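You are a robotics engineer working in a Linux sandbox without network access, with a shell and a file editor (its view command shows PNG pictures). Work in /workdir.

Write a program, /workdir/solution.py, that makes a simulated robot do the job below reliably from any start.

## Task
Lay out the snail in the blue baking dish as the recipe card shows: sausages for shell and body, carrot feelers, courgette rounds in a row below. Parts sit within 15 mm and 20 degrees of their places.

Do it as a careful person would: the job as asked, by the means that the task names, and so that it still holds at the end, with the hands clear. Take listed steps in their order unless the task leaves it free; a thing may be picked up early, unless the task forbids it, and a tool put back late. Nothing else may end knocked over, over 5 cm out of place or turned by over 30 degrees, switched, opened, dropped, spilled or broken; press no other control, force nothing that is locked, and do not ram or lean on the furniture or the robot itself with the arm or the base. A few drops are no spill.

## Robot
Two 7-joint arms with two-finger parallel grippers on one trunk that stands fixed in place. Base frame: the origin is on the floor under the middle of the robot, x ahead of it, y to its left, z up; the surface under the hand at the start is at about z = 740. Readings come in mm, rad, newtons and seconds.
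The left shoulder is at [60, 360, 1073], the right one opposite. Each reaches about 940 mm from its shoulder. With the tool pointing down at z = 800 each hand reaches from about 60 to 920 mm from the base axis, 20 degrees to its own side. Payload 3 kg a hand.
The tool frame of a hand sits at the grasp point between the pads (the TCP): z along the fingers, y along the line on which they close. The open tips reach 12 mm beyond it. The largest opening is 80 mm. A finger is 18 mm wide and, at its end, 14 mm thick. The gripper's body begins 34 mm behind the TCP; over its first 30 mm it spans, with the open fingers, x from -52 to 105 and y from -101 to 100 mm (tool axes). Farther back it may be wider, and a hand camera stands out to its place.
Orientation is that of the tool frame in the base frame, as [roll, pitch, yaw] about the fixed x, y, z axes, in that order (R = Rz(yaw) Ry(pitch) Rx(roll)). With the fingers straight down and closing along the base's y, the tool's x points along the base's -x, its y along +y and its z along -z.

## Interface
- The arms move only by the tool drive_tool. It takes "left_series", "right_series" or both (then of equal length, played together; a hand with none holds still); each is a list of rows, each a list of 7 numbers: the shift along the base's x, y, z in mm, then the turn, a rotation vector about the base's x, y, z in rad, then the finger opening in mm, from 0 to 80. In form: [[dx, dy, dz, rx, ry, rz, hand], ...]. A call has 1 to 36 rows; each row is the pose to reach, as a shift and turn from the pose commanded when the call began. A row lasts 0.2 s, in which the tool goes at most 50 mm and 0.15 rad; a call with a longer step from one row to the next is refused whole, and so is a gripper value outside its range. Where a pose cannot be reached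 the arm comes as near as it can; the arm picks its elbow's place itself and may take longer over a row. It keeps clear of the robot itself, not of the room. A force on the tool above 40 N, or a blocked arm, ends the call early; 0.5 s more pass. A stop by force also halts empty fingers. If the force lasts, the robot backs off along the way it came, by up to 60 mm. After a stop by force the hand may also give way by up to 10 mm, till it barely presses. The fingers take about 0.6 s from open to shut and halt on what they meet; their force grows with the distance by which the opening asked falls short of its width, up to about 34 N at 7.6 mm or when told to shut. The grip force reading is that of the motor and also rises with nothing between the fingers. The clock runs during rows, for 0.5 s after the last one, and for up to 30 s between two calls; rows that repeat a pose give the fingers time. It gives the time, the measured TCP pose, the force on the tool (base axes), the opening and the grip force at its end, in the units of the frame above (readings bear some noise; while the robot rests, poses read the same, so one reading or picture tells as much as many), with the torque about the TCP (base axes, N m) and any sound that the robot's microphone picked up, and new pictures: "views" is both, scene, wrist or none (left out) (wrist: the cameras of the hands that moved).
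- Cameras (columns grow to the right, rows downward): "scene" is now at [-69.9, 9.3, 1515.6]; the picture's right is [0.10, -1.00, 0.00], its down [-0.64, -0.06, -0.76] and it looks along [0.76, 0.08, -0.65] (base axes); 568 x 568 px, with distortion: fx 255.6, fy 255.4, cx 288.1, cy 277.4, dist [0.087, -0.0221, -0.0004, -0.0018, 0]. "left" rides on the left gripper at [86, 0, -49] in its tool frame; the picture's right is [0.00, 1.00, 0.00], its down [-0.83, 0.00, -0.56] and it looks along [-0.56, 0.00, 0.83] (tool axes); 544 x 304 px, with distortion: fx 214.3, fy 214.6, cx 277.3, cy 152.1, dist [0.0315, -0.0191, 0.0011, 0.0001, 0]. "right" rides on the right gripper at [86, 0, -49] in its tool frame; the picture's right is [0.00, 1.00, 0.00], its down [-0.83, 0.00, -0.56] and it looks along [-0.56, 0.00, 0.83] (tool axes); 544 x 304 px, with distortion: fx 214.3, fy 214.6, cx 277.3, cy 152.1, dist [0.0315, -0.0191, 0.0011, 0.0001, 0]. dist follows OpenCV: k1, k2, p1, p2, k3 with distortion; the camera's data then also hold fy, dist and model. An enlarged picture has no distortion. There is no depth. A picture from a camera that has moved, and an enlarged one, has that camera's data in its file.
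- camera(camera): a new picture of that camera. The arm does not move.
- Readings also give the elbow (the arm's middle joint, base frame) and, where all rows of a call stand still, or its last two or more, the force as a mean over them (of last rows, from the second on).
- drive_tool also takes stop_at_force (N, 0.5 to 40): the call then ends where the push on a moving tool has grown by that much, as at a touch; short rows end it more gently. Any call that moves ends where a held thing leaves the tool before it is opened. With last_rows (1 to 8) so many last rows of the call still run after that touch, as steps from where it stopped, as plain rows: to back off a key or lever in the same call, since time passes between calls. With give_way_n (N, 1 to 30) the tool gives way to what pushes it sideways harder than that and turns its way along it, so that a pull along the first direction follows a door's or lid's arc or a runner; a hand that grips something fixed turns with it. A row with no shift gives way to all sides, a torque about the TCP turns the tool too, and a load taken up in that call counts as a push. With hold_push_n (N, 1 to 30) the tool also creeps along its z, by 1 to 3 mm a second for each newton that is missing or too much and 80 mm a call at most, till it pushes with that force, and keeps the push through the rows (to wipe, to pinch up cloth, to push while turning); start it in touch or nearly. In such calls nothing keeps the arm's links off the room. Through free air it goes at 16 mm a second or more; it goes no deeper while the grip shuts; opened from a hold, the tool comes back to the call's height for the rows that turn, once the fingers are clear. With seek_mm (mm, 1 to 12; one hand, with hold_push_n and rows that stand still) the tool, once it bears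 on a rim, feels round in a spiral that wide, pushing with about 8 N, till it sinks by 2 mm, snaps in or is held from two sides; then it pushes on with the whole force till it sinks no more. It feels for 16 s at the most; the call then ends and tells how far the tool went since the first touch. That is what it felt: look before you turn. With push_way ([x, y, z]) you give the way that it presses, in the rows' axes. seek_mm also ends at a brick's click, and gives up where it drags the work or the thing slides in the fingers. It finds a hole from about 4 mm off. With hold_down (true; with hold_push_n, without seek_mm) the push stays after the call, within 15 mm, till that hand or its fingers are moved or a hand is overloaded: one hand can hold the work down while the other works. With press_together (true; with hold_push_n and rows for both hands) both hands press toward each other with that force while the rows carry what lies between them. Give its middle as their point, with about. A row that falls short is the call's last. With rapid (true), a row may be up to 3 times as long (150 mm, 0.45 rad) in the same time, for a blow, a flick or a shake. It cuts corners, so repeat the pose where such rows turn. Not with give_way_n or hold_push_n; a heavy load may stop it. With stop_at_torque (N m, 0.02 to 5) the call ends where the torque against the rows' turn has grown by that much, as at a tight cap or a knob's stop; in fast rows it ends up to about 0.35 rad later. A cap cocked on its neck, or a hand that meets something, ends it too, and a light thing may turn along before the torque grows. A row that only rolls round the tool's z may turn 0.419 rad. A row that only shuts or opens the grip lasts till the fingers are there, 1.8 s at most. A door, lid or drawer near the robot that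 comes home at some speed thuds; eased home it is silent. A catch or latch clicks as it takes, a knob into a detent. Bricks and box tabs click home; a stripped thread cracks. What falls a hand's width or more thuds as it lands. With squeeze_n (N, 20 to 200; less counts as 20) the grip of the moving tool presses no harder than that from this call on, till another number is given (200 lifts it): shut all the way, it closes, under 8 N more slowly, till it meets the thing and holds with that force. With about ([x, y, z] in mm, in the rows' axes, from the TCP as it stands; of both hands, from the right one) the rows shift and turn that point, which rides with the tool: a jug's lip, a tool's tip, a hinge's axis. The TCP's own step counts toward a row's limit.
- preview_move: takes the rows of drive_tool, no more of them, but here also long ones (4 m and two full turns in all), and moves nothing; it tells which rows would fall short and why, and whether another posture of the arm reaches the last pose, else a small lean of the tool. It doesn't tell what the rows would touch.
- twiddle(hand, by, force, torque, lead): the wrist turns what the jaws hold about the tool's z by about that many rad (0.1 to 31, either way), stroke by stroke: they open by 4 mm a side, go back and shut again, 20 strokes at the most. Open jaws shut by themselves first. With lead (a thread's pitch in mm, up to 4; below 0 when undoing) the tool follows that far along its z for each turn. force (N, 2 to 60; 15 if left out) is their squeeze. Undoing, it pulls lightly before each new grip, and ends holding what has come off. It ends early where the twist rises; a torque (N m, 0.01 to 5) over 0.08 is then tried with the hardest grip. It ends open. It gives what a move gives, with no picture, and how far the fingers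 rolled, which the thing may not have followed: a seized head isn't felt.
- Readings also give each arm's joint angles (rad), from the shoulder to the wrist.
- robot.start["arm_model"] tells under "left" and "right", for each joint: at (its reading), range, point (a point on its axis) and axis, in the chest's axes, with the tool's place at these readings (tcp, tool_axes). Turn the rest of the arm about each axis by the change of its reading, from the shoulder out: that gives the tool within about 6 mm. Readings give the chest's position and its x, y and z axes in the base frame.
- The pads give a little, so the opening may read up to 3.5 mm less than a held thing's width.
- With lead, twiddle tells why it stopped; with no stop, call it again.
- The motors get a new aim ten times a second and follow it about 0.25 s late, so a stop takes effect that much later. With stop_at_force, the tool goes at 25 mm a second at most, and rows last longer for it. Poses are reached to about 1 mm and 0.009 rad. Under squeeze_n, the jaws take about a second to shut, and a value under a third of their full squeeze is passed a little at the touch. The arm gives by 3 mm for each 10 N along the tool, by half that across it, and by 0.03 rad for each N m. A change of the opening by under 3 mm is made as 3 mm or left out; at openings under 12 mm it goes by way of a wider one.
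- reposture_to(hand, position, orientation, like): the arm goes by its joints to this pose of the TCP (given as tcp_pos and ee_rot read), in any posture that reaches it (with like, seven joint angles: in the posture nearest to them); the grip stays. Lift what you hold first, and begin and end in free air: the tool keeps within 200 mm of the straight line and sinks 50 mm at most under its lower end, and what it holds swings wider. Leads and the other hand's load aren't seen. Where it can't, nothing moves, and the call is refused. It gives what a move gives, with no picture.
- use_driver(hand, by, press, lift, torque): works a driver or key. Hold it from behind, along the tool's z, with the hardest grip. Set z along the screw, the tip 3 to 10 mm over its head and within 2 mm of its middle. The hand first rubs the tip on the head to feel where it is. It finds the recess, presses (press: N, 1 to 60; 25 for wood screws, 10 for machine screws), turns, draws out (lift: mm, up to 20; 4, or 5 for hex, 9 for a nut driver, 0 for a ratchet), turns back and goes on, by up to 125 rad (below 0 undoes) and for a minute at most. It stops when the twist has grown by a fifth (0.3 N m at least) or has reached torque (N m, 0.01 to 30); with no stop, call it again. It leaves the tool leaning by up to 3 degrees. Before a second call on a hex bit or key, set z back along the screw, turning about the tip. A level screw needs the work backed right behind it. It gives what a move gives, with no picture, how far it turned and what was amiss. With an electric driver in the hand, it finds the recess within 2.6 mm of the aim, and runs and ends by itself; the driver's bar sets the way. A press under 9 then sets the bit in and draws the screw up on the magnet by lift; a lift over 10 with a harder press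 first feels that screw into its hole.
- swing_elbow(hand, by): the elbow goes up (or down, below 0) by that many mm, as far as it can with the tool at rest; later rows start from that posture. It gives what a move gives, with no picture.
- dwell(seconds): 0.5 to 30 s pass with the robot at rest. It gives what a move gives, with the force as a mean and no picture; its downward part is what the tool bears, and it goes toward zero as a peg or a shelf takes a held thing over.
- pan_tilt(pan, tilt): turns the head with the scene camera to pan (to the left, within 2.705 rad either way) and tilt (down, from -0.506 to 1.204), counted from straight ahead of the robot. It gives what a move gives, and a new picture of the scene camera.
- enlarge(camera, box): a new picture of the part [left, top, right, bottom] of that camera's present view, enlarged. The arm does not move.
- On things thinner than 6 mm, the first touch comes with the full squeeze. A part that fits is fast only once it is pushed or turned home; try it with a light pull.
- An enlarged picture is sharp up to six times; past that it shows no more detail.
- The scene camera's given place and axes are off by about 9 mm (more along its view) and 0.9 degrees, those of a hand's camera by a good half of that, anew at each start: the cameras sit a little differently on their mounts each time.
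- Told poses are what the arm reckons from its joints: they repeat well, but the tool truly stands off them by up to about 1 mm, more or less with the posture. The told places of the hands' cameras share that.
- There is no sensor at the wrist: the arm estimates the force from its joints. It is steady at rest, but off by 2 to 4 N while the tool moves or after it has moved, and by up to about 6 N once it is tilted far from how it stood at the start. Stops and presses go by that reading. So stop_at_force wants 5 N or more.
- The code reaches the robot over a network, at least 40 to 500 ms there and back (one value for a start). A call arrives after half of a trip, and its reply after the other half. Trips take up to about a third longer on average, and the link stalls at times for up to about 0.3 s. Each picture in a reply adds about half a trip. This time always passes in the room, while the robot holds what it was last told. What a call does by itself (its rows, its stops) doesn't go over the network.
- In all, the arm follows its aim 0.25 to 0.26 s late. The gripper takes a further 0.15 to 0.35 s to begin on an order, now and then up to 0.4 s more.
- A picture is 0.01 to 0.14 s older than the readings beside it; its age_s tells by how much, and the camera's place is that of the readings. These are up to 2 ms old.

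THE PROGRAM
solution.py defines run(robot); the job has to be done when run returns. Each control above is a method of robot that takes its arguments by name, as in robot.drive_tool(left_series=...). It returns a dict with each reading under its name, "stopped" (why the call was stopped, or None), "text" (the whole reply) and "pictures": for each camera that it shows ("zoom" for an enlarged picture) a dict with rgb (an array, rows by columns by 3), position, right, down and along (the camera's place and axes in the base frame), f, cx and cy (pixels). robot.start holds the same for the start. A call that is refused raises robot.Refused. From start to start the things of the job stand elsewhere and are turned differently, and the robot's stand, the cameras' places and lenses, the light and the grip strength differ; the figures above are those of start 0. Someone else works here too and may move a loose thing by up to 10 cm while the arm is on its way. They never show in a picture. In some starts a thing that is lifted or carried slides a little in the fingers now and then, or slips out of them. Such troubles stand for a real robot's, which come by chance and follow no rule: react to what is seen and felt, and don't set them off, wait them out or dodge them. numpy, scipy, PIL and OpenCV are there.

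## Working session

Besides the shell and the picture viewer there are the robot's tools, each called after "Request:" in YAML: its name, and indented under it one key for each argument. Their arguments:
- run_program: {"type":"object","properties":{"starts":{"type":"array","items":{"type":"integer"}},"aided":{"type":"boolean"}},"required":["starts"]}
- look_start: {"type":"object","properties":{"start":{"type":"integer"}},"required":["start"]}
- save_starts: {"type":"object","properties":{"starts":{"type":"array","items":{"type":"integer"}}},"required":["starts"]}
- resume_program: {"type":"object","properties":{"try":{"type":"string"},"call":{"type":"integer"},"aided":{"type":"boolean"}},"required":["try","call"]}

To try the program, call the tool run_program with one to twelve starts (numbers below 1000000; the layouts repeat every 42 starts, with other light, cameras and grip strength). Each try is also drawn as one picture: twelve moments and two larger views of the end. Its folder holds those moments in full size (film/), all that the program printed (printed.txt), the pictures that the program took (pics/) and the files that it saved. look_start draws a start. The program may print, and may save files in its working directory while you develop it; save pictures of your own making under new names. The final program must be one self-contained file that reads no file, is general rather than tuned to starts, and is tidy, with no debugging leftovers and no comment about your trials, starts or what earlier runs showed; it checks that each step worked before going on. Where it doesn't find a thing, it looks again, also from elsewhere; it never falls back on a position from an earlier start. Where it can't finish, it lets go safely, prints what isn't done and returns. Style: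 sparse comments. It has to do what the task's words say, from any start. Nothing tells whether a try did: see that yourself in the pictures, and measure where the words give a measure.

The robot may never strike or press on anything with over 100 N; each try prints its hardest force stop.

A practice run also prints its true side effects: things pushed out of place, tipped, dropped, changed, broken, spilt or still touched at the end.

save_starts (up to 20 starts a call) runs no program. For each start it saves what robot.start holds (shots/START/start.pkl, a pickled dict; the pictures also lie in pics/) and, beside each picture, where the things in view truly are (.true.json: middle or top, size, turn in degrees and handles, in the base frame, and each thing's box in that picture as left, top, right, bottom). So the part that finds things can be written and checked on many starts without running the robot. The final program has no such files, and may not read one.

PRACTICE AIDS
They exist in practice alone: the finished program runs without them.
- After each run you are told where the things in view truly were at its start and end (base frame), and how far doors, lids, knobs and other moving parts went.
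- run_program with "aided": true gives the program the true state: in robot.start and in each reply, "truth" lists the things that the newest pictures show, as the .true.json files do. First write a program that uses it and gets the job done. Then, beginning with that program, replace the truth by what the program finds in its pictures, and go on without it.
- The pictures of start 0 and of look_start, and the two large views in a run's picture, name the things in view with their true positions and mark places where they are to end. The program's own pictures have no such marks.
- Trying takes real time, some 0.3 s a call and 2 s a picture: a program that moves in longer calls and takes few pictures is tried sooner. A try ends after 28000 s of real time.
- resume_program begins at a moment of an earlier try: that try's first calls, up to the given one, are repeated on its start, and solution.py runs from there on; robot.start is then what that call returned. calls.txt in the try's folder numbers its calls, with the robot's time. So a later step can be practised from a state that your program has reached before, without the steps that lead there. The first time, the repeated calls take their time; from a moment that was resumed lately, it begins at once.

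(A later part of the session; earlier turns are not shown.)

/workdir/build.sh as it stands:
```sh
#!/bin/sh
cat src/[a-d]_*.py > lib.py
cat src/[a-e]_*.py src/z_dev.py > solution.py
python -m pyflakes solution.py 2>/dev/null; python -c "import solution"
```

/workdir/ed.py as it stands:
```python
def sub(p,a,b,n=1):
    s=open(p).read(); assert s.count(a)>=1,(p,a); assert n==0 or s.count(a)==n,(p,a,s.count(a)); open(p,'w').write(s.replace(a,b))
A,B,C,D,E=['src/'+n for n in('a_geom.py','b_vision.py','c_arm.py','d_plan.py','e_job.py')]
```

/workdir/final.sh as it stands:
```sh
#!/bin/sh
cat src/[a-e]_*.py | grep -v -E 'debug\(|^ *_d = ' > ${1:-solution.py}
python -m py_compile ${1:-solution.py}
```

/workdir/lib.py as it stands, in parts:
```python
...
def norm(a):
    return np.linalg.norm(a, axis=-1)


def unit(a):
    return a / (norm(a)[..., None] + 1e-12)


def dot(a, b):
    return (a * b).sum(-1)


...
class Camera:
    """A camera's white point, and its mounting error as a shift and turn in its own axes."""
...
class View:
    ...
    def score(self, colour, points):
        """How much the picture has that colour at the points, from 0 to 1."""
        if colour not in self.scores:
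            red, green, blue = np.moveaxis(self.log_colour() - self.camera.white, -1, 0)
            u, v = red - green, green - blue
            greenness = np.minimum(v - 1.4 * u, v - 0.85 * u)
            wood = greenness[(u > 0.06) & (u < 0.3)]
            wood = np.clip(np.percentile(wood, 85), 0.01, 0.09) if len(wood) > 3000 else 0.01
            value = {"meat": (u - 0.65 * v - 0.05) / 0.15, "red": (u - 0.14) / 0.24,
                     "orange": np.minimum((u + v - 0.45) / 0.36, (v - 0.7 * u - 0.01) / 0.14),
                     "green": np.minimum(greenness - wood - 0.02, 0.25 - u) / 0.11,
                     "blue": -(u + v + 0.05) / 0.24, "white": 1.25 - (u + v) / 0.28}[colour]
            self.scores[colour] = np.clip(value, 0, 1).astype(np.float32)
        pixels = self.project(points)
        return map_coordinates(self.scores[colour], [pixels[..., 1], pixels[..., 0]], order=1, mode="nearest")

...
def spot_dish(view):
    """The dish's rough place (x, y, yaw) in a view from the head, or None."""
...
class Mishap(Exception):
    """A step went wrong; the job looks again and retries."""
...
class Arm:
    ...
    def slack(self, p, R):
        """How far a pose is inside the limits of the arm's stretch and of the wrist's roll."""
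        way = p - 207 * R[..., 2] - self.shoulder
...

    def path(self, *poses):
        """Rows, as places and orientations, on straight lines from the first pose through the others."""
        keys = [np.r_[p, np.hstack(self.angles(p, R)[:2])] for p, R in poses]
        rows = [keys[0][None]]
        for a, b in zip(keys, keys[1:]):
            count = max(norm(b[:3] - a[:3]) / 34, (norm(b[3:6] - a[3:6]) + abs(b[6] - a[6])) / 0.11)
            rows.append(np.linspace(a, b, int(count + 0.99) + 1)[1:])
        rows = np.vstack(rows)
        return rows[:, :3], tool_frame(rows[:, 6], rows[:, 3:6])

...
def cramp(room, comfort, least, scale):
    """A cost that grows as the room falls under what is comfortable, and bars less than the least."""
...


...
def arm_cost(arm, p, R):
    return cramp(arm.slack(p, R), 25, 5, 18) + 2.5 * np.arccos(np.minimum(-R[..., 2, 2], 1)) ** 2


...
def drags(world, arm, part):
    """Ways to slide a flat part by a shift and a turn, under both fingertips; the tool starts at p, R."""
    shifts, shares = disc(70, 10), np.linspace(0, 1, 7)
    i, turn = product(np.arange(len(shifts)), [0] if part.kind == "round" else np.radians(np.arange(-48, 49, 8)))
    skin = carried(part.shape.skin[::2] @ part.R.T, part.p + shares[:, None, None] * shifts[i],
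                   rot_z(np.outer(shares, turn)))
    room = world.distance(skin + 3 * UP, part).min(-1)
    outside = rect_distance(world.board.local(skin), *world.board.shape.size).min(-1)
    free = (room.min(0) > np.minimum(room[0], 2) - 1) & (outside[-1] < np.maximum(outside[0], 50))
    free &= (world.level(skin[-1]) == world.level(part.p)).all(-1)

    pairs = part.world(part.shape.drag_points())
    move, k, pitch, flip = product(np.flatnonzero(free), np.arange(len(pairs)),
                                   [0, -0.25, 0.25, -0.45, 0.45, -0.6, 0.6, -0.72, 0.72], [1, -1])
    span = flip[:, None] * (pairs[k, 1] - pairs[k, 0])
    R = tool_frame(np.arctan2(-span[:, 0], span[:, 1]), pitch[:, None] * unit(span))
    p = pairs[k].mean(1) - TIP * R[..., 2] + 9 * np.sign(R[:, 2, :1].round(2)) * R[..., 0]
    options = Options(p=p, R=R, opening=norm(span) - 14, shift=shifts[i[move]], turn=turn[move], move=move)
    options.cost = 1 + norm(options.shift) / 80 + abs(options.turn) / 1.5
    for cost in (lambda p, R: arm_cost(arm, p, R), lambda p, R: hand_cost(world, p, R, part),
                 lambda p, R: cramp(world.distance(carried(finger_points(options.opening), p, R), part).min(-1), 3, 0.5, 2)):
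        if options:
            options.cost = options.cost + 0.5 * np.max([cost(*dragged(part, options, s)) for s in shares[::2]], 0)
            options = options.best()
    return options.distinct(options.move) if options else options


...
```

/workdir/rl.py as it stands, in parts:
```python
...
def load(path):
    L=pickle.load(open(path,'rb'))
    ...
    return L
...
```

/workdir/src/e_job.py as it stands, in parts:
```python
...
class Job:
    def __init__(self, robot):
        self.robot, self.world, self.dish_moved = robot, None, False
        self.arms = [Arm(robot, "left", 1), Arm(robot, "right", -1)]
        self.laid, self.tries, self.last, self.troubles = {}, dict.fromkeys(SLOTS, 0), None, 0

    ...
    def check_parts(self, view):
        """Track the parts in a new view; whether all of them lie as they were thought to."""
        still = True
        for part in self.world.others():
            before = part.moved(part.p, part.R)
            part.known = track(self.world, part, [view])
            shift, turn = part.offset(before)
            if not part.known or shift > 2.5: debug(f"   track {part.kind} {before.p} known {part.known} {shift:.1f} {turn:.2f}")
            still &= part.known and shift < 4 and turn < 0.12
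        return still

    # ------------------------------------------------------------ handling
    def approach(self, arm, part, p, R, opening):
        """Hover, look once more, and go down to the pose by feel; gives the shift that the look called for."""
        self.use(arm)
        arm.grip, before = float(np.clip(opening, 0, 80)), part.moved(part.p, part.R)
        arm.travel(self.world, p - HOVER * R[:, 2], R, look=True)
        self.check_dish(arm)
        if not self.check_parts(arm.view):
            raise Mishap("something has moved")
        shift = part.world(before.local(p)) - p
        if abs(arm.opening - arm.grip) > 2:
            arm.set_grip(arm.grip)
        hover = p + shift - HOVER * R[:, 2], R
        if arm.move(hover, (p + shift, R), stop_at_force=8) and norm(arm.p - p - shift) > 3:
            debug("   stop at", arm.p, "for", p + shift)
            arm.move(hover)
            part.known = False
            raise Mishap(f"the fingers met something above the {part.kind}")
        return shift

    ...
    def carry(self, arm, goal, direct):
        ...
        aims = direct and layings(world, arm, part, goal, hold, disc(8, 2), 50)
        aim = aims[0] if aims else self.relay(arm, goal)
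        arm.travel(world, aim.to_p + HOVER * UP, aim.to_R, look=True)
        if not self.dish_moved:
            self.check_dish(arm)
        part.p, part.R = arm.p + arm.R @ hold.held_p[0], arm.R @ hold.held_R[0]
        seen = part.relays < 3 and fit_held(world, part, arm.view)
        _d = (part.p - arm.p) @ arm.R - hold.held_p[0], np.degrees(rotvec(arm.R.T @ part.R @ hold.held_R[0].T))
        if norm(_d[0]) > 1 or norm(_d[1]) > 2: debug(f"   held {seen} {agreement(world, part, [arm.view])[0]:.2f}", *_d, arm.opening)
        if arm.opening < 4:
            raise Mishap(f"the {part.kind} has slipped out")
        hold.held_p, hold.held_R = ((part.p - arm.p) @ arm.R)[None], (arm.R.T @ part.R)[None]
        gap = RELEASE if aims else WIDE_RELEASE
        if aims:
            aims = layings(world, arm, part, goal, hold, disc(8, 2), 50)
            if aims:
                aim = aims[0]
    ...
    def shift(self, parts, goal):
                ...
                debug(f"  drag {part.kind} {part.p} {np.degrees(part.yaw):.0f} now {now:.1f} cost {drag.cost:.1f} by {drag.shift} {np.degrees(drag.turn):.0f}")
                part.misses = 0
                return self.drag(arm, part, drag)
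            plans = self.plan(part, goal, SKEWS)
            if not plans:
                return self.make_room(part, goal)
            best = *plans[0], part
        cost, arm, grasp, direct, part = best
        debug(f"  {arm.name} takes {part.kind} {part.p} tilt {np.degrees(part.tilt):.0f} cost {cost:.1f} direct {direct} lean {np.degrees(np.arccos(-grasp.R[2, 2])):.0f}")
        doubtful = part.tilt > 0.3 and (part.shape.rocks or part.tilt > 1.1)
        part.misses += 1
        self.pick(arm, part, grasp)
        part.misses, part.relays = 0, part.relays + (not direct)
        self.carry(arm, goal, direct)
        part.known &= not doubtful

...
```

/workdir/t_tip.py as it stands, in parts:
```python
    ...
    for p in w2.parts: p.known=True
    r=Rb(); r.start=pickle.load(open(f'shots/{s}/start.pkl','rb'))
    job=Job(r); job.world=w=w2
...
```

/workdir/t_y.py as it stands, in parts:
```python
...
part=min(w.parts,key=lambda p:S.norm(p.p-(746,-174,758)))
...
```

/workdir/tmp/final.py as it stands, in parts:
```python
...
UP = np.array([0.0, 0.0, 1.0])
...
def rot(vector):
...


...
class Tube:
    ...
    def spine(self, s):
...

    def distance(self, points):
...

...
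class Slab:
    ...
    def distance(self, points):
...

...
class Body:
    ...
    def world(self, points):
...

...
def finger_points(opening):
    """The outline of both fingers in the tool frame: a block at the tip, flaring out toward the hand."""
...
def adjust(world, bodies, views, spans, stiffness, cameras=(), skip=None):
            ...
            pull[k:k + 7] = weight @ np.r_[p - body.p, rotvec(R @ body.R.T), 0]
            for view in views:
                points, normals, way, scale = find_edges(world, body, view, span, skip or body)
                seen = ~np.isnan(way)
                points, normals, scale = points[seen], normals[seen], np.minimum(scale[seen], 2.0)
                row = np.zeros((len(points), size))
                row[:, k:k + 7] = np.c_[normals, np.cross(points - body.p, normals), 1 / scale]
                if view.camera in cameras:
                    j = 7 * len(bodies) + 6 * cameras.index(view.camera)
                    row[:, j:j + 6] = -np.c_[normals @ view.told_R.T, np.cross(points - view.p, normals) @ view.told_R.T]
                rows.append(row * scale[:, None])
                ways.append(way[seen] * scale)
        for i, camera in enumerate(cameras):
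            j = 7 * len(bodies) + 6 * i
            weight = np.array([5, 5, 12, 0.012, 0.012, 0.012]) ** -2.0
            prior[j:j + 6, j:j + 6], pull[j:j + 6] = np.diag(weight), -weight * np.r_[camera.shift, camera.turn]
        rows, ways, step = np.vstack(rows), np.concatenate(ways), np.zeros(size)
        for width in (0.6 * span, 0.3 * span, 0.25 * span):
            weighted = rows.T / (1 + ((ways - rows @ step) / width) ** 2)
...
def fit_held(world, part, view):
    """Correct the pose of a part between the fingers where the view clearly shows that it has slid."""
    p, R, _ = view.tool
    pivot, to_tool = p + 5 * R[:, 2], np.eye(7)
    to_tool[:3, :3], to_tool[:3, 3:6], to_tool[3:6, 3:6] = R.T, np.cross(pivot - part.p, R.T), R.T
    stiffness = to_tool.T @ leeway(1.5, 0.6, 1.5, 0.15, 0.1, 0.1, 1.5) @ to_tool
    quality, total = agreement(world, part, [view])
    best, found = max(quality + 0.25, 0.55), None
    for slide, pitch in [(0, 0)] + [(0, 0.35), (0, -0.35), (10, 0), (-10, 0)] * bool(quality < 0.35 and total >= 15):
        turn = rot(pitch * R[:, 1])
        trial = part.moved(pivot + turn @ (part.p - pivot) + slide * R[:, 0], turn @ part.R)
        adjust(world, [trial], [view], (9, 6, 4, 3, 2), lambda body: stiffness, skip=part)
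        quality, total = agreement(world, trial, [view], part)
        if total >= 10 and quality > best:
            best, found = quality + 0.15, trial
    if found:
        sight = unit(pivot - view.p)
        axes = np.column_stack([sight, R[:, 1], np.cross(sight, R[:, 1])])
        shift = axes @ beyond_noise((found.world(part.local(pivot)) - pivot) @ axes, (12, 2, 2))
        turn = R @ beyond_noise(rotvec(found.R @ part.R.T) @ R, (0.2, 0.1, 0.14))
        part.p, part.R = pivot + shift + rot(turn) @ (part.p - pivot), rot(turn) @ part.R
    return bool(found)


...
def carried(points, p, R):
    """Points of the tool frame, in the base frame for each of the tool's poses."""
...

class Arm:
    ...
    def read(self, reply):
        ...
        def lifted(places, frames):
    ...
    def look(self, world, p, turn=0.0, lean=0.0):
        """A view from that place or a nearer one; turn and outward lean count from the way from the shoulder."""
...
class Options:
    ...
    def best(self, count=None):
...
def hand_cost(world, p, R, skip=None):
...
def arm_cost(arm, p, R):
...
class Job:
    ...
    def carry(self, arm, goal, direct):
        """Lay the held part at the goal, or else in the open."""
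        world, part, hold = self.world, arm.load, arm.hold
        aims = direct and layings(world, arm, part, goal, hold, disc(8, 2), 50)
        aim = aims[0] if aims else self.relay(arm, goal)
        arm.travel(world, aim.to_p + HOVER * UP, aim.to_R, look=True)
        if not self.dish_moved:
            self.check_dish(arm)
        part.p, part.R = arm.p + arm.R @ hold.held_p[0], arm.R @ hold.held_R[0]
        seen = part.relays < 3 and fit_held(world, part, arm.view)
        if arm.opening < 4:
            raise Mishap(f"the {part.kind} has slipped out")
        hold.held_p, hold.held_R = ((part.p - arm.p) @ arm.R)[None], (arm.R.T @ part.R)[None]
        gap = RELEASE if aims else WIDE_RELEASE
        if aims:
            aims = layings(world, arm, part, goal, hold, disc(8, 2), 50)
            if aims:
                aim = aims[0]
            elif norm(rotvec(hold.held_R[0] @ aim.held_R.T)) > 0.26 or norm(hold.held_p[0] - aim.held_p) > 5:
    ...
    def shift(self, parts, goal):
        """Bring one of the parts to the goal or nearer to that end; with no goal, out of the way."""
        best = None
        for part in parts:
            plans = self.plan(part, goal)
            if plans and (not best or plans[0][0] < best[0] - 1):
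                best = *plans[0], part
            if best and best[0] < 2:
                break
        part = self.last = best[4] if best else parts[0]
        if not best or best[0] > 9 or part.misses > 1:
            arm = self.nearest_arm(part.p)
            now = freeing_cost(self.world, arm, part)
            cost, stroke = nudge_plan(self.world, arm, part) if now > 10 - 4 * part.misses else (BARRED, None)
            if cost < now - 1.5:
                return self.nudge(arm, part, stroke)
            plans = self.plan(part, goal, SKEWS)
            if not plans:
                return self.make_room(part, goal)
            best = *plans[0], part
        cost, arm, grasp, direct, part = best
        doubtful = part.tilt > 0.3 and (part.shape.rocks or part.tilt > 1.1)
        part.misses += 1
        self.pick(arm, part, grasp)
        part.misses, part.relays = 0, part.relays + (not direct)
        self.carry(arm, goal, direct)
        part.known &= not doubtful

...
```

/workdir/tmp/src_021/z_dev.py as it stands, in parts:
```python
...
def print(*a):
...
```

View /workdir/tmp/b.png

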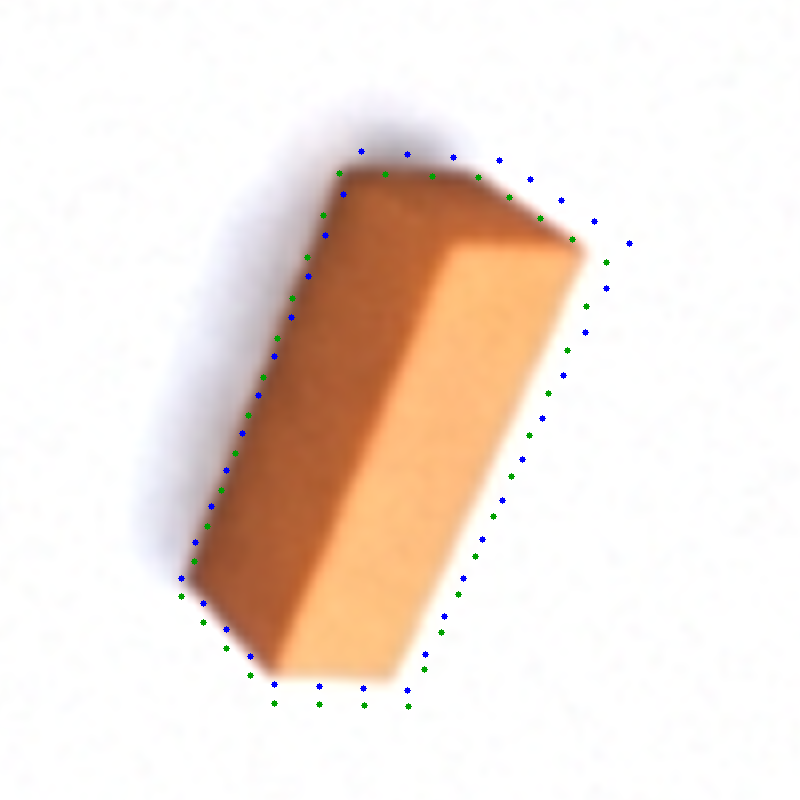

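```bash
cd /workdir && export OMP_NUM_THREADS=1 && cat t_perc.py | head -50; ls shots | tr '\n' ' '; python - <<'E'
import glob,cv2,numpy as np,re,pickle
seen={}
for d in sorted(glob.glob('runs/0[12]*_start*')):
    s=int(d.split('start')[1])
    if s in seen or not glob.glob(d+'/log.pkl') or d[5:8] in('022','023'): continue
    L=pickle.load(open(d+'/log.pkl','rb')); o={}
    for n,kw,rep in L[1:20]:
        for k,c in rep['pictures'].items():
            if k!='scene':
                im=cv2.imdecode(c['rgb'],1); o.setdefault(k,[]).append((np.median(im[...,1]),(im[...,0]>250).mean()))
    if len(o)==2: seen[s]={k:np.mean(v,0) for k,v in o.items()}
for s,o in sorted(seen.items()): print(s,' '.join(f"{k[0]} {v[0]:.0f}/{v[1]:.2f}" for k,v in sorted(o.items())),end=' | ')
E
```

```text
import sys,pickle,time,util,rl,glob
from lib import *
np.set_printoptions(suppress=True,linewidth=200,precision=1)
def loadrun(path):
    cams={'left':Camera(),'right':Camera(),'scene':Camera()}; out=[]
    for i,(n,kw,st) in enumerate(rl.load(path)):
        for k,c in st['pictures'].items():
            if i==0: continue
            tool=None if k=='scene' else (np.array(st[k+'_tcp_pos']),Rotation.from_euler('xyz',st[k+'_ee_rot']).as_matrix(),st[k+'_opening'])
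            v=View(c,cams[k],tool); v.i=i; v.name=k; out.append(v)
    return cams,out
def calib(path):
    cams,vs=loadrun(path)
    w=World(*spot_dish([v for v in vs if v.name=='scene'][0]))
    hv=[v for v in vs if v.name!='scene'][:14]
    calibrate(w,hv)
    return w,cams,hv
def perceive(path):
    w,cams,hv=calib(path)
    detect(w,hv)
    refine(w,hv)
    return w,cams,hv
def kindof(t): return {'courgette':'round'}.get(t['name'].split()[0],t['name'].split()[0])
def compare(w,T):
    E=[];msg=[]
    for t in T:
        kind=kindof(t)
        c=[p for p in w.parts if p.kind==kind and p.known]
        if not c: msg.append(f'MISSING {kind} {t["centre"]}'); continue
        p=min(c,key=lambda p:norm(p.p-t['centre'])); d=p.p-t['centre']
        per=PERIOD.get(kind,2*np.pi); dy=0 if kind=='round' else np.degrees((p.yaw-np.radians(t['yaw'])+np.pi/2)%np.pi-np.pi/2)
        tt=t['tilt']; tt=0 if tt in (90,180) or (kind=='straight' and tt>30) else tt
        dt=np.degrees(p.tilt)-tt
        if norm(d)<8: E.append([*d,dy,dt])
        if norm(d)>2.2 or abs(dy)>4 or abs(dt)>6: msg.append(f"{kind} {t['centre']} d{d} dyaw{dy:.0f} tilt {np.degrees(p.tilt):.0f}/{t['tilt']} q{agreement(w,p,p.views)[0]:.2f}")
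    return np.array(E),msg
def find(s): return [p for p in sorted(glob.glob(f'runs/*_start{s}/log.pkl')) if 11<=int(p[5:8])<=13][-1]
if __name__=='__main__':
    for s in map(int,sys.argv[1:]):
        t0=time.time(); w,cams,hv=perceive(find(s))
        E,msg=compare(w,util.truth(s%42))
        print(s,w.dish.p[:2],f'{np.degrees(w.dish.yaw):.2f}',w.board.p[:2]-w.dish.p[:2],'n',sum(p.known for p in w.parts),'mean',E.mean(0),'sd',E.std(0),'minq',round(min(agreement(w,p,p.views)[0] for p in w.others()),2),f'{time.time()-t0:.0f}s')
        for m in msg: print('    ',m)
        for p in w.parts: p.views=[]
        pickle.dump(w,open(f'tmp/w{s}.pkl','wb'))
0 1 10 11 12 13 14 15 16 17 18 19 2 3 4 5 6 7 8 9 0 l 114/0.00 r 137/0.00 | 1 l 116/0.00 r 144/0.00 | 2 l 109/0.00 r 142/0.00 | 3 l 121/0.00 r 144/0.00 | 4 l 149/0.00 r 164/0.00 | 5 l 118/0.00 r 154/0.01 | 6 l 99/0.00 r 139/0.00 | 7 l 126/0.00 r 136/0.00 | 8 l 122/0.00 r 139/0.00 | 9 l 105/0.00 r 152/0.00 | 10 l 108/0.00 r 153/0.00 | 11 l 122/0.00 r 156/0.00 | 12 l 108/0.00 r 138/0.00 | 13 l 137/0.00 r 167/0.00 | 14 l 125/0.00 r 141/0.00 | 15 l 105/0.00 r 133/0.00 | 16 l 130/0.00 r 139/0.00 | 17 l 119/0.00 r 153/0.00 | 18 l 121/0.00 r 135/0.00 | 19 l 112/0.00 r 137/0.00 | 42 l 125/0.00 r 186/0.13 | 43 l 125/0.00 r 192/0.05 | 44 l 94/0.00 r 147/0.02 | 45 l 132/0.00 r 187/0.15 | 46 l 123/0.00 r 163/0.00 | 48 l 106/0.00 r 125/0.00 | 49 l 134/0.00 r 174/0.02 | 50 l 109/0.00 r 162/0.04 | 51 l 136/0.00 r 164/0.00 | 52 l 115/0.00 r 126/0.00 | 54 l 131/0.00 r 147/0.00 | 55 l 131/0.00 r 177/0.02 | 60 l 128/0.00 r 145/0.00 | 91 l 91/0.00 r 132/0.00 | 96 l 119/0.00 r 146/0.00 | 97 l 167/0.06 r 178/0.02 | 
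```

Request:
save_starts:
  starts: [126,127,128,129,130,131,132,133,134,135,136,137,138,139,140,141,142,143,144,145]

```text
shots/126: start.pkl, pics/000_scene.true.json, pics/000_right.true.json, pics/000_left.true.json
shots/127: start.pkl, pics/000_scene.true.json, pics/000_right.true.json, pics/000_left.true.json
shots/128: start.pkl, pics/000_scene.true.json, pics/000_right.true.json, pics/000_left.true.json
shots/129: start.pkl, pics/000_scene.true.json, pics/000_right.true.json, pics/000_left.true.json
shots/130: start.pkl, pics/000_scene.true.json, pics/000_right.true.json, pics/000_left.true.json
shots/131: start.pkl, pics/000_scene.true.json, pics/000_right.true.json, pics/000_left.true.json
shots/132: start.pkl, pics/000_scene.true.json, pics/000_right.true.json, pics/000_left.true.json
shots/133: start.pkl, pics/000_scene.true.json, pics/000_right.true.json, pics/000_left.true.json
shots/134: start.pkl, pics/000_scene.true.json, pics/000_right.true.json, pics/000_left.true.json
shots/135: start.pkl, pics/000_scene.true.json, pics/000_right.true.json, pics/000_left.true.json
shots/136: start.pkl, pics/000_scene.true.json, pics/000_right.true.json, pics/000_left.true.json
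shots/137: start.pkl, pics/000_scene.true.json, pics/000_right.true.json, pics/000_left.true.json
shots/138: start.pkl, pics/000_scene.true.json, pics/000_right.true.json, pics/000_left.true.json
shots/139: start.pkl, pics/000_scene.true.json, pics/000_right.true.json, pics/000_left.true.json
shots/140: start.pkl, pics/000_scene.true.json, pics/000_right.true.json, pics/000_left.true.json
shots/141: start.pkl, pics/000_scene.true.json, pics/000_right.true.json, pics/000_left.true.json
shots/142: start.pkl, pics/000_scene.true.json, pics/000_right.true.json, pics/000_left.true.json
shots/143: start.pkl, pics/000_scene.true.json, pics/000_right.true.json, pics/000_left.true.json
shots/144: start.pkl, pics/000_scene.true.json, pics/000_right.true.json, pics/000_left.true.json
shots/145: start.pkl, pics/000_scene.true.json, pics/000_right.true.json, pics/000_left.true.json
```

Request:
save_starts:
  starts: [168,169,170,171,172,173,174,175,176,177,178,179,180,181,182,183,184,185,186,187]

```text
shots/168: start.pkl, pics/000_scene.true.json, pics/000_right.true.json, pics/000_left.true.json
shots/169: start.pkl, pics/000_scene.true.json, pics/000_right.true.json, pics/000_left.true.json
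shots/170: start.pkl, pics/000_scene.true.json, pics/000_right.true.json, pics/000_left.true.json
shots/171: start.pkl, pics/000_scene.true.json, pics/000_right.true.json, pics/000_left.true.json
shots/172: start.pkl, pics/000_scene.true.json, pics/000_right.true.json, pics/000_left.true.json
shots/173: start.pkl, pics/000_scene.true.json, pics/000_right.true.json, pics/000_left.true.json
shots/174: start.pkl, pics/000_scene.true.json, pics/000_right.true.json, pics/000_left.true.json
shots/175: start.pkl, pics/000_scene.true.json, pics/000_right.true.json, pics/000_left.true.json
shots/176: start.pkl, pics/000_scene.true.json, pics/000_right.true.json, pics/000_left.true.json
shots/177: start.pkl, pics/000_scene.true.json, pics/000_right.true.json, pics/000_left.true.json
shots/178: start.pkl, pics/000_scene.true.json, pics/000_right.true.json, pics/000_left.true.json
shots/179: start.pkl, pics/000_scene.true.json, pics/000_right.true.json, pics/000_left.true.json
shots/180: start.pkl, pics/000_scene.true.json, pics/000_right.true.json, pics/000_left.true.json
shots/181: start.pkl, pics/000_scene.true.json, pics/000_right.true.json, pics/000_left.true.json
shots/182: start.pkl, pics/000_scene.true.json, pics/000_right.true.json, pics/000_left.true.json
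shots/183: start.pkl, pics/000_scene.true.json, pics/000_right.true.json, pics/000_left.true.json
shots/184: start.pkl, pics/000_scene.true.json, pics/000_right.true.json, pics/000_left.true.json
shots/185: start.pkl, pics/000_scene.true.json, pics/000_right.true.json, pics/000_left.true.json
shots/186: start.pkl, pics/000_scene.true.json, pics/000_right.true.json, pics/000_left.true.json
shots/187: start.pkl, pics/000_scene.true.json, pics/000_right.true.json, pics/000_left.true.json
```

```bash
cd /workdir && export OMP_NUM_THREADS=1 && cat > t_light.py <<'E'
import pickle,glob,cv2,numpy as np,json,sys
from lib import *
ims=[]
S=sorted(int(d[6:]) for d in glob.glob('shots/*') if int(d[6:])>=100)
for s in S:
    st=pickle.load(open(f'shots/{s}/start.pkl','rb'))
    t=[cv2.resize(np.ascontiguousarray(st['pictures'][k]['rgb'][...,::-1]),(160,90),interpolation=cv2.INTER_AREA) for k in('left','right')]
    im=np.hstack(t); cv2.putText(im,str(s),(2,12),0,0.45,(0,255,255),1); ims.append(im)
    d=spot_dish(View(st['pictures']['scene'],Camera()))
    print(s,'dish',None if d is None else np.round(d,1).tolist(),end=' | ')
while len(ims)%4: ims.append(0*ims[0])
cv2.imwrite('tmp/b.png',np.vstack([np.hstack(ims[i:i+4]) for i in range(0,len(ims),4)]))
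E
python t_light.py
```

```text
126 dish [678.0, 70.0, 0.0] | 127 dish [726.0, 114.0, 0.0] | 128 dish [670.0, 74.0, 0.0] | 129 dish [688.0, 138.0, 0.0] | 130 dish [718.0, 170.0, 0.0] | 131 dish [693.5, 119.7, -0.0] | 132 dish [674.0, 2.0, 0.0] | 133 dish [734.0, 196.0, 0.0] | 134 dish [664.0, 176.0, 0.0] | 135 dish [700.0, 20.0, 0.0] | 136 dish [738.0, 28.0, 0.0] | 137 dish [708.0, 78.0, 0.0] | 138 dish [688.0, -28.0, 0.0] | 139 dish [656.0, 168.0, 0.0] | 140 dish [658.0, 66.0, 0.0] | 141 dish [724.0, 72.0, 0.0] | 142 dish [701.4, 87.7, 0.0] | 143 dish [732.0, 8.0, 0.0] | 144 dish [722.0, 118.0, 0.0] | 145 dish [688.0, 78.0, 0.0] | 168 dish [672.0, 58.0, 0.0] | 169 dish [724.0, 120.0, 0.0] | 170 dish [680.0, 74.0, 0.0] | 171 dish [702.0, 122.0, 0.0] | 172 dish [754.0, 190.0, 0.0] | 173 dish [672.0, 102.0, 0.0] | 174 dish [656.0, -30.0, 0.0] | 175 dish [730.0, 168.0, 0.0] | 176 dish [652.0, 152.0, 0.0] | 177 dish [690.0, 52.0, 0.0] | 178 dish [762.6, 37.5, 0.0] | 179 dish [752.0, 88.0, 0.0] | 180 dish [668.0, -40.0, 0.0] | 181 dish [662.0, 151.4, -0.0] | 182 dish [686.7, 74.3, 0.0] | 183 dish [678.0, 88.0, 0.0] | 184 dish [656.0, 70.0, 0.0] | 185 dish [716.0, 40.0, 0.0] | 186 dish [752.0, 136.0, 0.0] | 187 dish [696.0, 68.0, 0.0] | 
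```

View /workdir/tmp/b.png

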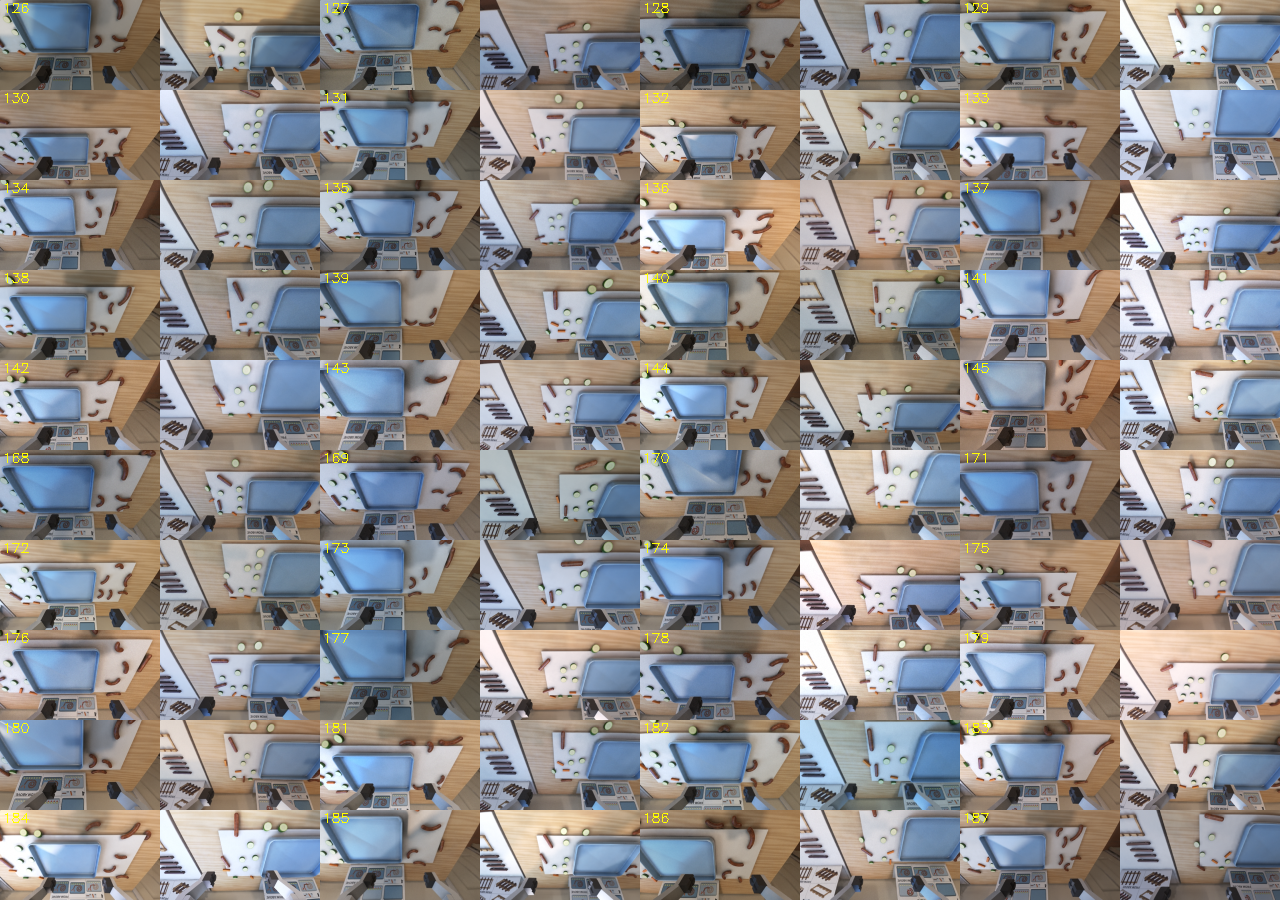

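```bash
cd /workdir && export OMP_NUM_THREADS=1 && cp -r src tmp/src_024 && python - <<'E'
from ed import *
sub(B,'''            value = {"meat": (u - 0.65 * v - 0.05) / 0.15, "red": (u - 0.14) / 0.24,
''','''            clipped = cv2.blur(self.rgb, (3, 3))[..., 0] > 247
            value = {"meat": (u - 0.65 * v - 0.05) / 0.15,
                     "red": np.maximum((u - 0.14) / 0.24, clipped * (u + v - 0.4) / 0.3),
''')
sub(C,'''    def path(self, *poses):''','''    def overreach(self, p, R):
        """How far the tool points outward of the forearm, which makes the wrist flip over."""
        way = (p - 207 * R[..., 2] - self.shoulder) * (1, 1, 0)
        return np.arcsin(dot(R[..., 2], unit(way))) - (norm(way) - 345) / 520

    def path(self, *poses):''')
sub(D,'''    return cramp(arm.slack(p, R), 25, 5, 18) + 2.5 * np.arccos(np.minimum(-R[..., 2, 2], 1)) ** 2
''','''    lean = np.arccos(np.minimum(-R[..., 2, 2], 1))
    return cramp(arm.slack(p, R), 25, 5, 18) + 2.5 * lean ** 2 + np.clip(6 * arm.overreach(p, R), 0, 2.5)
''')
sub(E,'''        """Track the parts in a new view; whether all of them lie as they were thought to."""
        still = True
''','''        """Track the parts in a new view; gives those that don't lie as they were thought to."""
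        changed = set()
''')
sub(E,'''            still &= part.known and shift < 4 and turn < 0.12
        return still
''','''            if not part.known or shift > 4 or turn > 0.12:
                changed.add(part)
        return changed
''')
sub(E,'''        if not self.check_parts(arm.view):
            raise Mishap("something has moved")
''','''        rechecked, self.doubted = self.doubted, self.check_parts(arm.view)
        if self.doubted - rechecked:
            raise Mishap("something seems to have moved")
        for other in self.doubted:
            other.known = True
''')
sub(E,'''        self.robot, self.world, self.dish_moved = robot, None, False
''','''        self.robot, self.world, self.dish_moved, self.doubted = robot, None, False, set()
''')
E
./build.sh; python t_y.py | head -4; python - <<'E'
import pickle,numpy as np
from lib import *
rows=pickle.load(open('tmp/joints.pkl','rb'))
class A: pass
X=[]
for n,i,s,p,R,J,ch,el in rows:
    a=A(); a.shoulder=ch+(60,360*s,0); X.append((Arm.overreach(a,p,R),abs(J[4]),p[2]))
X=np.array(X); X=X[X[:,2]<830]
for a,b in zip([-2,-0.1,0,0.1,0.2,0.3],[-0.1,0,0.1,0.2,0.3,2]):
    m=(X[:,0]>=a)&(X[:,0]<b); print(a,b,m.sum(),(X[m,1]>1.5).sum(),(X[m,1]>2.2).sum())
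E
```

```text
78 [ 0.  0. -0.] [-1.2 -2.  -2.6] [-0.  0.  0.]
[ 746.6 -174.   758.5] True 4 0.5483110978510722
agree (np.float64(0.4151558163525847), 38) (np.float64(0.710712551387714), 38)
[-1.5 -2.9 -2.8 -5.1  nan -2.7 -2.7 -2.6 -2.8 -2.8 -2.8 -2.9 -2.9 -2.9 -3.   nan -1.7 -4.2  0.6  0.4  0.4  0.3  0.1  0.1  0.  -0.2 -0.2 -0.4 -1.5 -3.3 -1.6 -1.5 -0.6 -2.6 -0.6 -2.5 -0.5 -2.8] 1.686802148202294
-2 -0.1 3007 4 0
-0.1 0 77 0 0
0 0.1 68 8 0
0.1 0.2 50 17 0
0.2 0.3 10 5 2
0.3 2 13 10 9
```

```bash
cd /workdir && ./final.sh tmp/final.py && awk 'length>120{print FILENAME":"NR": "length": "$0}' tmp/final.py; python - <<'E'
import ast,re,collections
src=open('tmp/final.py').read(); t=ast.parse(src)
names=collections.Counter(re.findall(r'[A-Za-z_]\w*',src))
for n in ast.walk(t):
    if isinstance(n,(ast.FunctionDef,ast.ClassDef)) and names[n.name]<2: print('unused',n.name)
    if isinstance(n,ast.Attribute) and isinstance(n.ctx,ast.Store) and names[n.attr]<2: print('unused attr',n.attr)
    if isinstance(n,ast.FunctionDef):
        st={x.id for x in ast.walk(n) if isinstance(x,ast.Name) and isinstance(x.ctx,ast.Store)}|{a.arg for a in n.args.args}
        ld={x.id for x in ast.walk(n) if isinstance(x,ast.Name) and isinstance(x.ctx,ast.Load)}
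        u=st-ld-{'_','self'}
        if u: print(n.name,u)
for n in t.body:
    if isinstance(n,ast.Assign):
        for x in ast.walk(n.targets[0]):
            if isinstance(x,ast.Name) and names[x.id]<2: print('unused const',x.id)
E
```

```text
tmp/final.py:132: 124:         return self.spine(np.array([[-0.6, 0.6], [-0.85, 0.2], [-0.2, 0.85]]) * self.half_length)[0] + self.half_height * UP
tmp/final.py:500: 121:                     row[:, j:j + 6] = -np.c_[normals @ view.told_R.T, np.cross(points - view.p, normals) @ view.told_R.T]
tmp/final.py:896: 124:             legs = self.path((self.aim_p, self.aim_R), start), lifted(*self.path(start, *vias, end)), self.path(end, (p, R))
tmp/final.py:914: 121:             self.read(self.robot.reposture_to(hand=self.name, position=self.rest.tolist(), orientation=[np.pi, 0, np.pi],
tmp/final.py:1131: 125:                  lambda p, R: cramp(world.distance(carried(finger_points(options.opening), p, R), part).min(-1), 3, 0.5, 2)):
tmp/final.py:1213: 126:         return [arm.look(self.world, self.world.board.world(np.array([ahead, arm.side * outward, above])), turn + twist, lean)
tmp/final.py:1485: 125:         return part.known and part.tilt < 0.2 and shift < (9 if strict else 12.5) and turn < np.radians(11 if strict else 16)
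sliding {'body'}
floating {'body'}
unused run
extent {'along'}
unused __len__
unused __getitem__
carry {'seen'}
shift {'cost'}
```

```bash
cd /workdir && export OMP_NUM_THREADS=1 && python - <<'E'
from ed import *
sub(A,'''        return self.spine(np.array([[-0.6, 0.6], [-0.85, 0.2], [-0.2, 0.85]]) * self.half_length)[0] + self.half_height * UP
''','''        places = np.array([[-0.6, 0.6], [-0.85, 0.2], [-0.2, 0.85]]) * self.half_length
        return self.spine(places)[0] + self.half_height * UP
''')
sub(B,'''                    j = 7 * len(bodies) + 6 * cameras.index(view.camera)
                    row[:, j:j + 6] = -np.c_[normals @ view.told_R.T, np.cross(points - view.p, normals) @ view.told_R.T]
''','''                    j, axes = 7 * len(bodies) + 6 * cameras.index(view.camera), view.told_R.T
                    row[:, j:j + 6] = -np.c_[normals @ axes, np.cross(points - view.p, normals) @ axes]
''')
sub(C,'''            legs = self.path((self.aim_p, self.aim_R), start), lifted(*self.path(start, *vias, end)), self.path(end, (p, R))
''','''            legs = (self.path((self.aim_p, self.aim_R), start), lifted(*self.path(start, *vias, end)),
                    self.path(end, (p, R)))
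''')
sub(C,'''            self.read(self.robot.reposture_to(hand=self.name, position=self.rest.tolist(), orientation=[np.pi, 0, np.pi],
                                              like=list(self.robot.start[self.name + "_joint angles"])))
''','''            self.read(self.robot.reposture_to(hand=self.name, position=self.rest.tolist(),
                                              orientation=[np.pi, 0, np.pi],
                                              like=list(self.robot.start[self.name + "_joint angles"])))
''')
sub(D,'''    for cost in (lambda p, R: arm_cost(arm, p, R), lambda p, R: hand_cost(world, p, R, part),
                 lambda p, R: cramp(world.distance(carried(finger_points(options.opening), p, R), part).min(-1), 3, 0.5, 2)):
''','''
    def tip_cost(p, R):
        return cramp(world.distance(carried(finger_points(options.opening), p, R), part).min(-1), 3, 0.5, 2)

    for cost in (lambda p, R: arm_cost(arm, p, R), lambda p, R: hand_cost(world, p, R, part), tip_cost):
''')
sub(E,'''        return [arm.look(self.world, self.world.board.world(np.array([ahead, arm.side * outward, above])), turn + twist, lean)
                for ahead, outward, above, turn, lean in stations]
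''','''        board = self.world.board
        return [arm.look(self.world, board.world(np.array([ahead, arm.side * outward, above])), turn + twist, lean)
                for ahead, outward, above, turn, lean in stations]
''')
sub(E,'''        return part.known and part.tilt < 0.2 and shift < (9 if strict else 12.5) and turn < np.radians(11 if strict else 16)
''','''        far, askew = (9, 11) if strict else (12.5, 16)
        return part.known and part.tilt < 0.2 and shift < far and np.degrees(turn) < askew
''')
sub(E,'''        seen = part.relays < 3 and fit_held(world, part, arm.view)
''','''        if part.relays < 3:
            fit_held(world, part, arm.view)
''')
sub(E,'''held {seen} {agreement''','''held {agreement''')
sub(B,'''        part.p, part.R = pivot + shift + rot(turn) @ (part.p - pivot), rot(turn) @ part.R
    return bool(found)
''','''        part.p, part.R = pivot + shift + rot(turn) @ (part.p - pivot), rot(turn) @ part.R
''')
sub(E,'''        cost, arm, grasp, direct, part = best
''','''        _, arm, grasp, direct, part = best
''')
sub(E,'''cost {cost:.1f} direct''','''cost {best[0]:.1f} direct''')
E
./build.sh && ./final.sh tmp/final.py && awk 'length>120' tmp/final.py; wc -l tmp/final.py
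```

```text
1566 tmp/final.py
```

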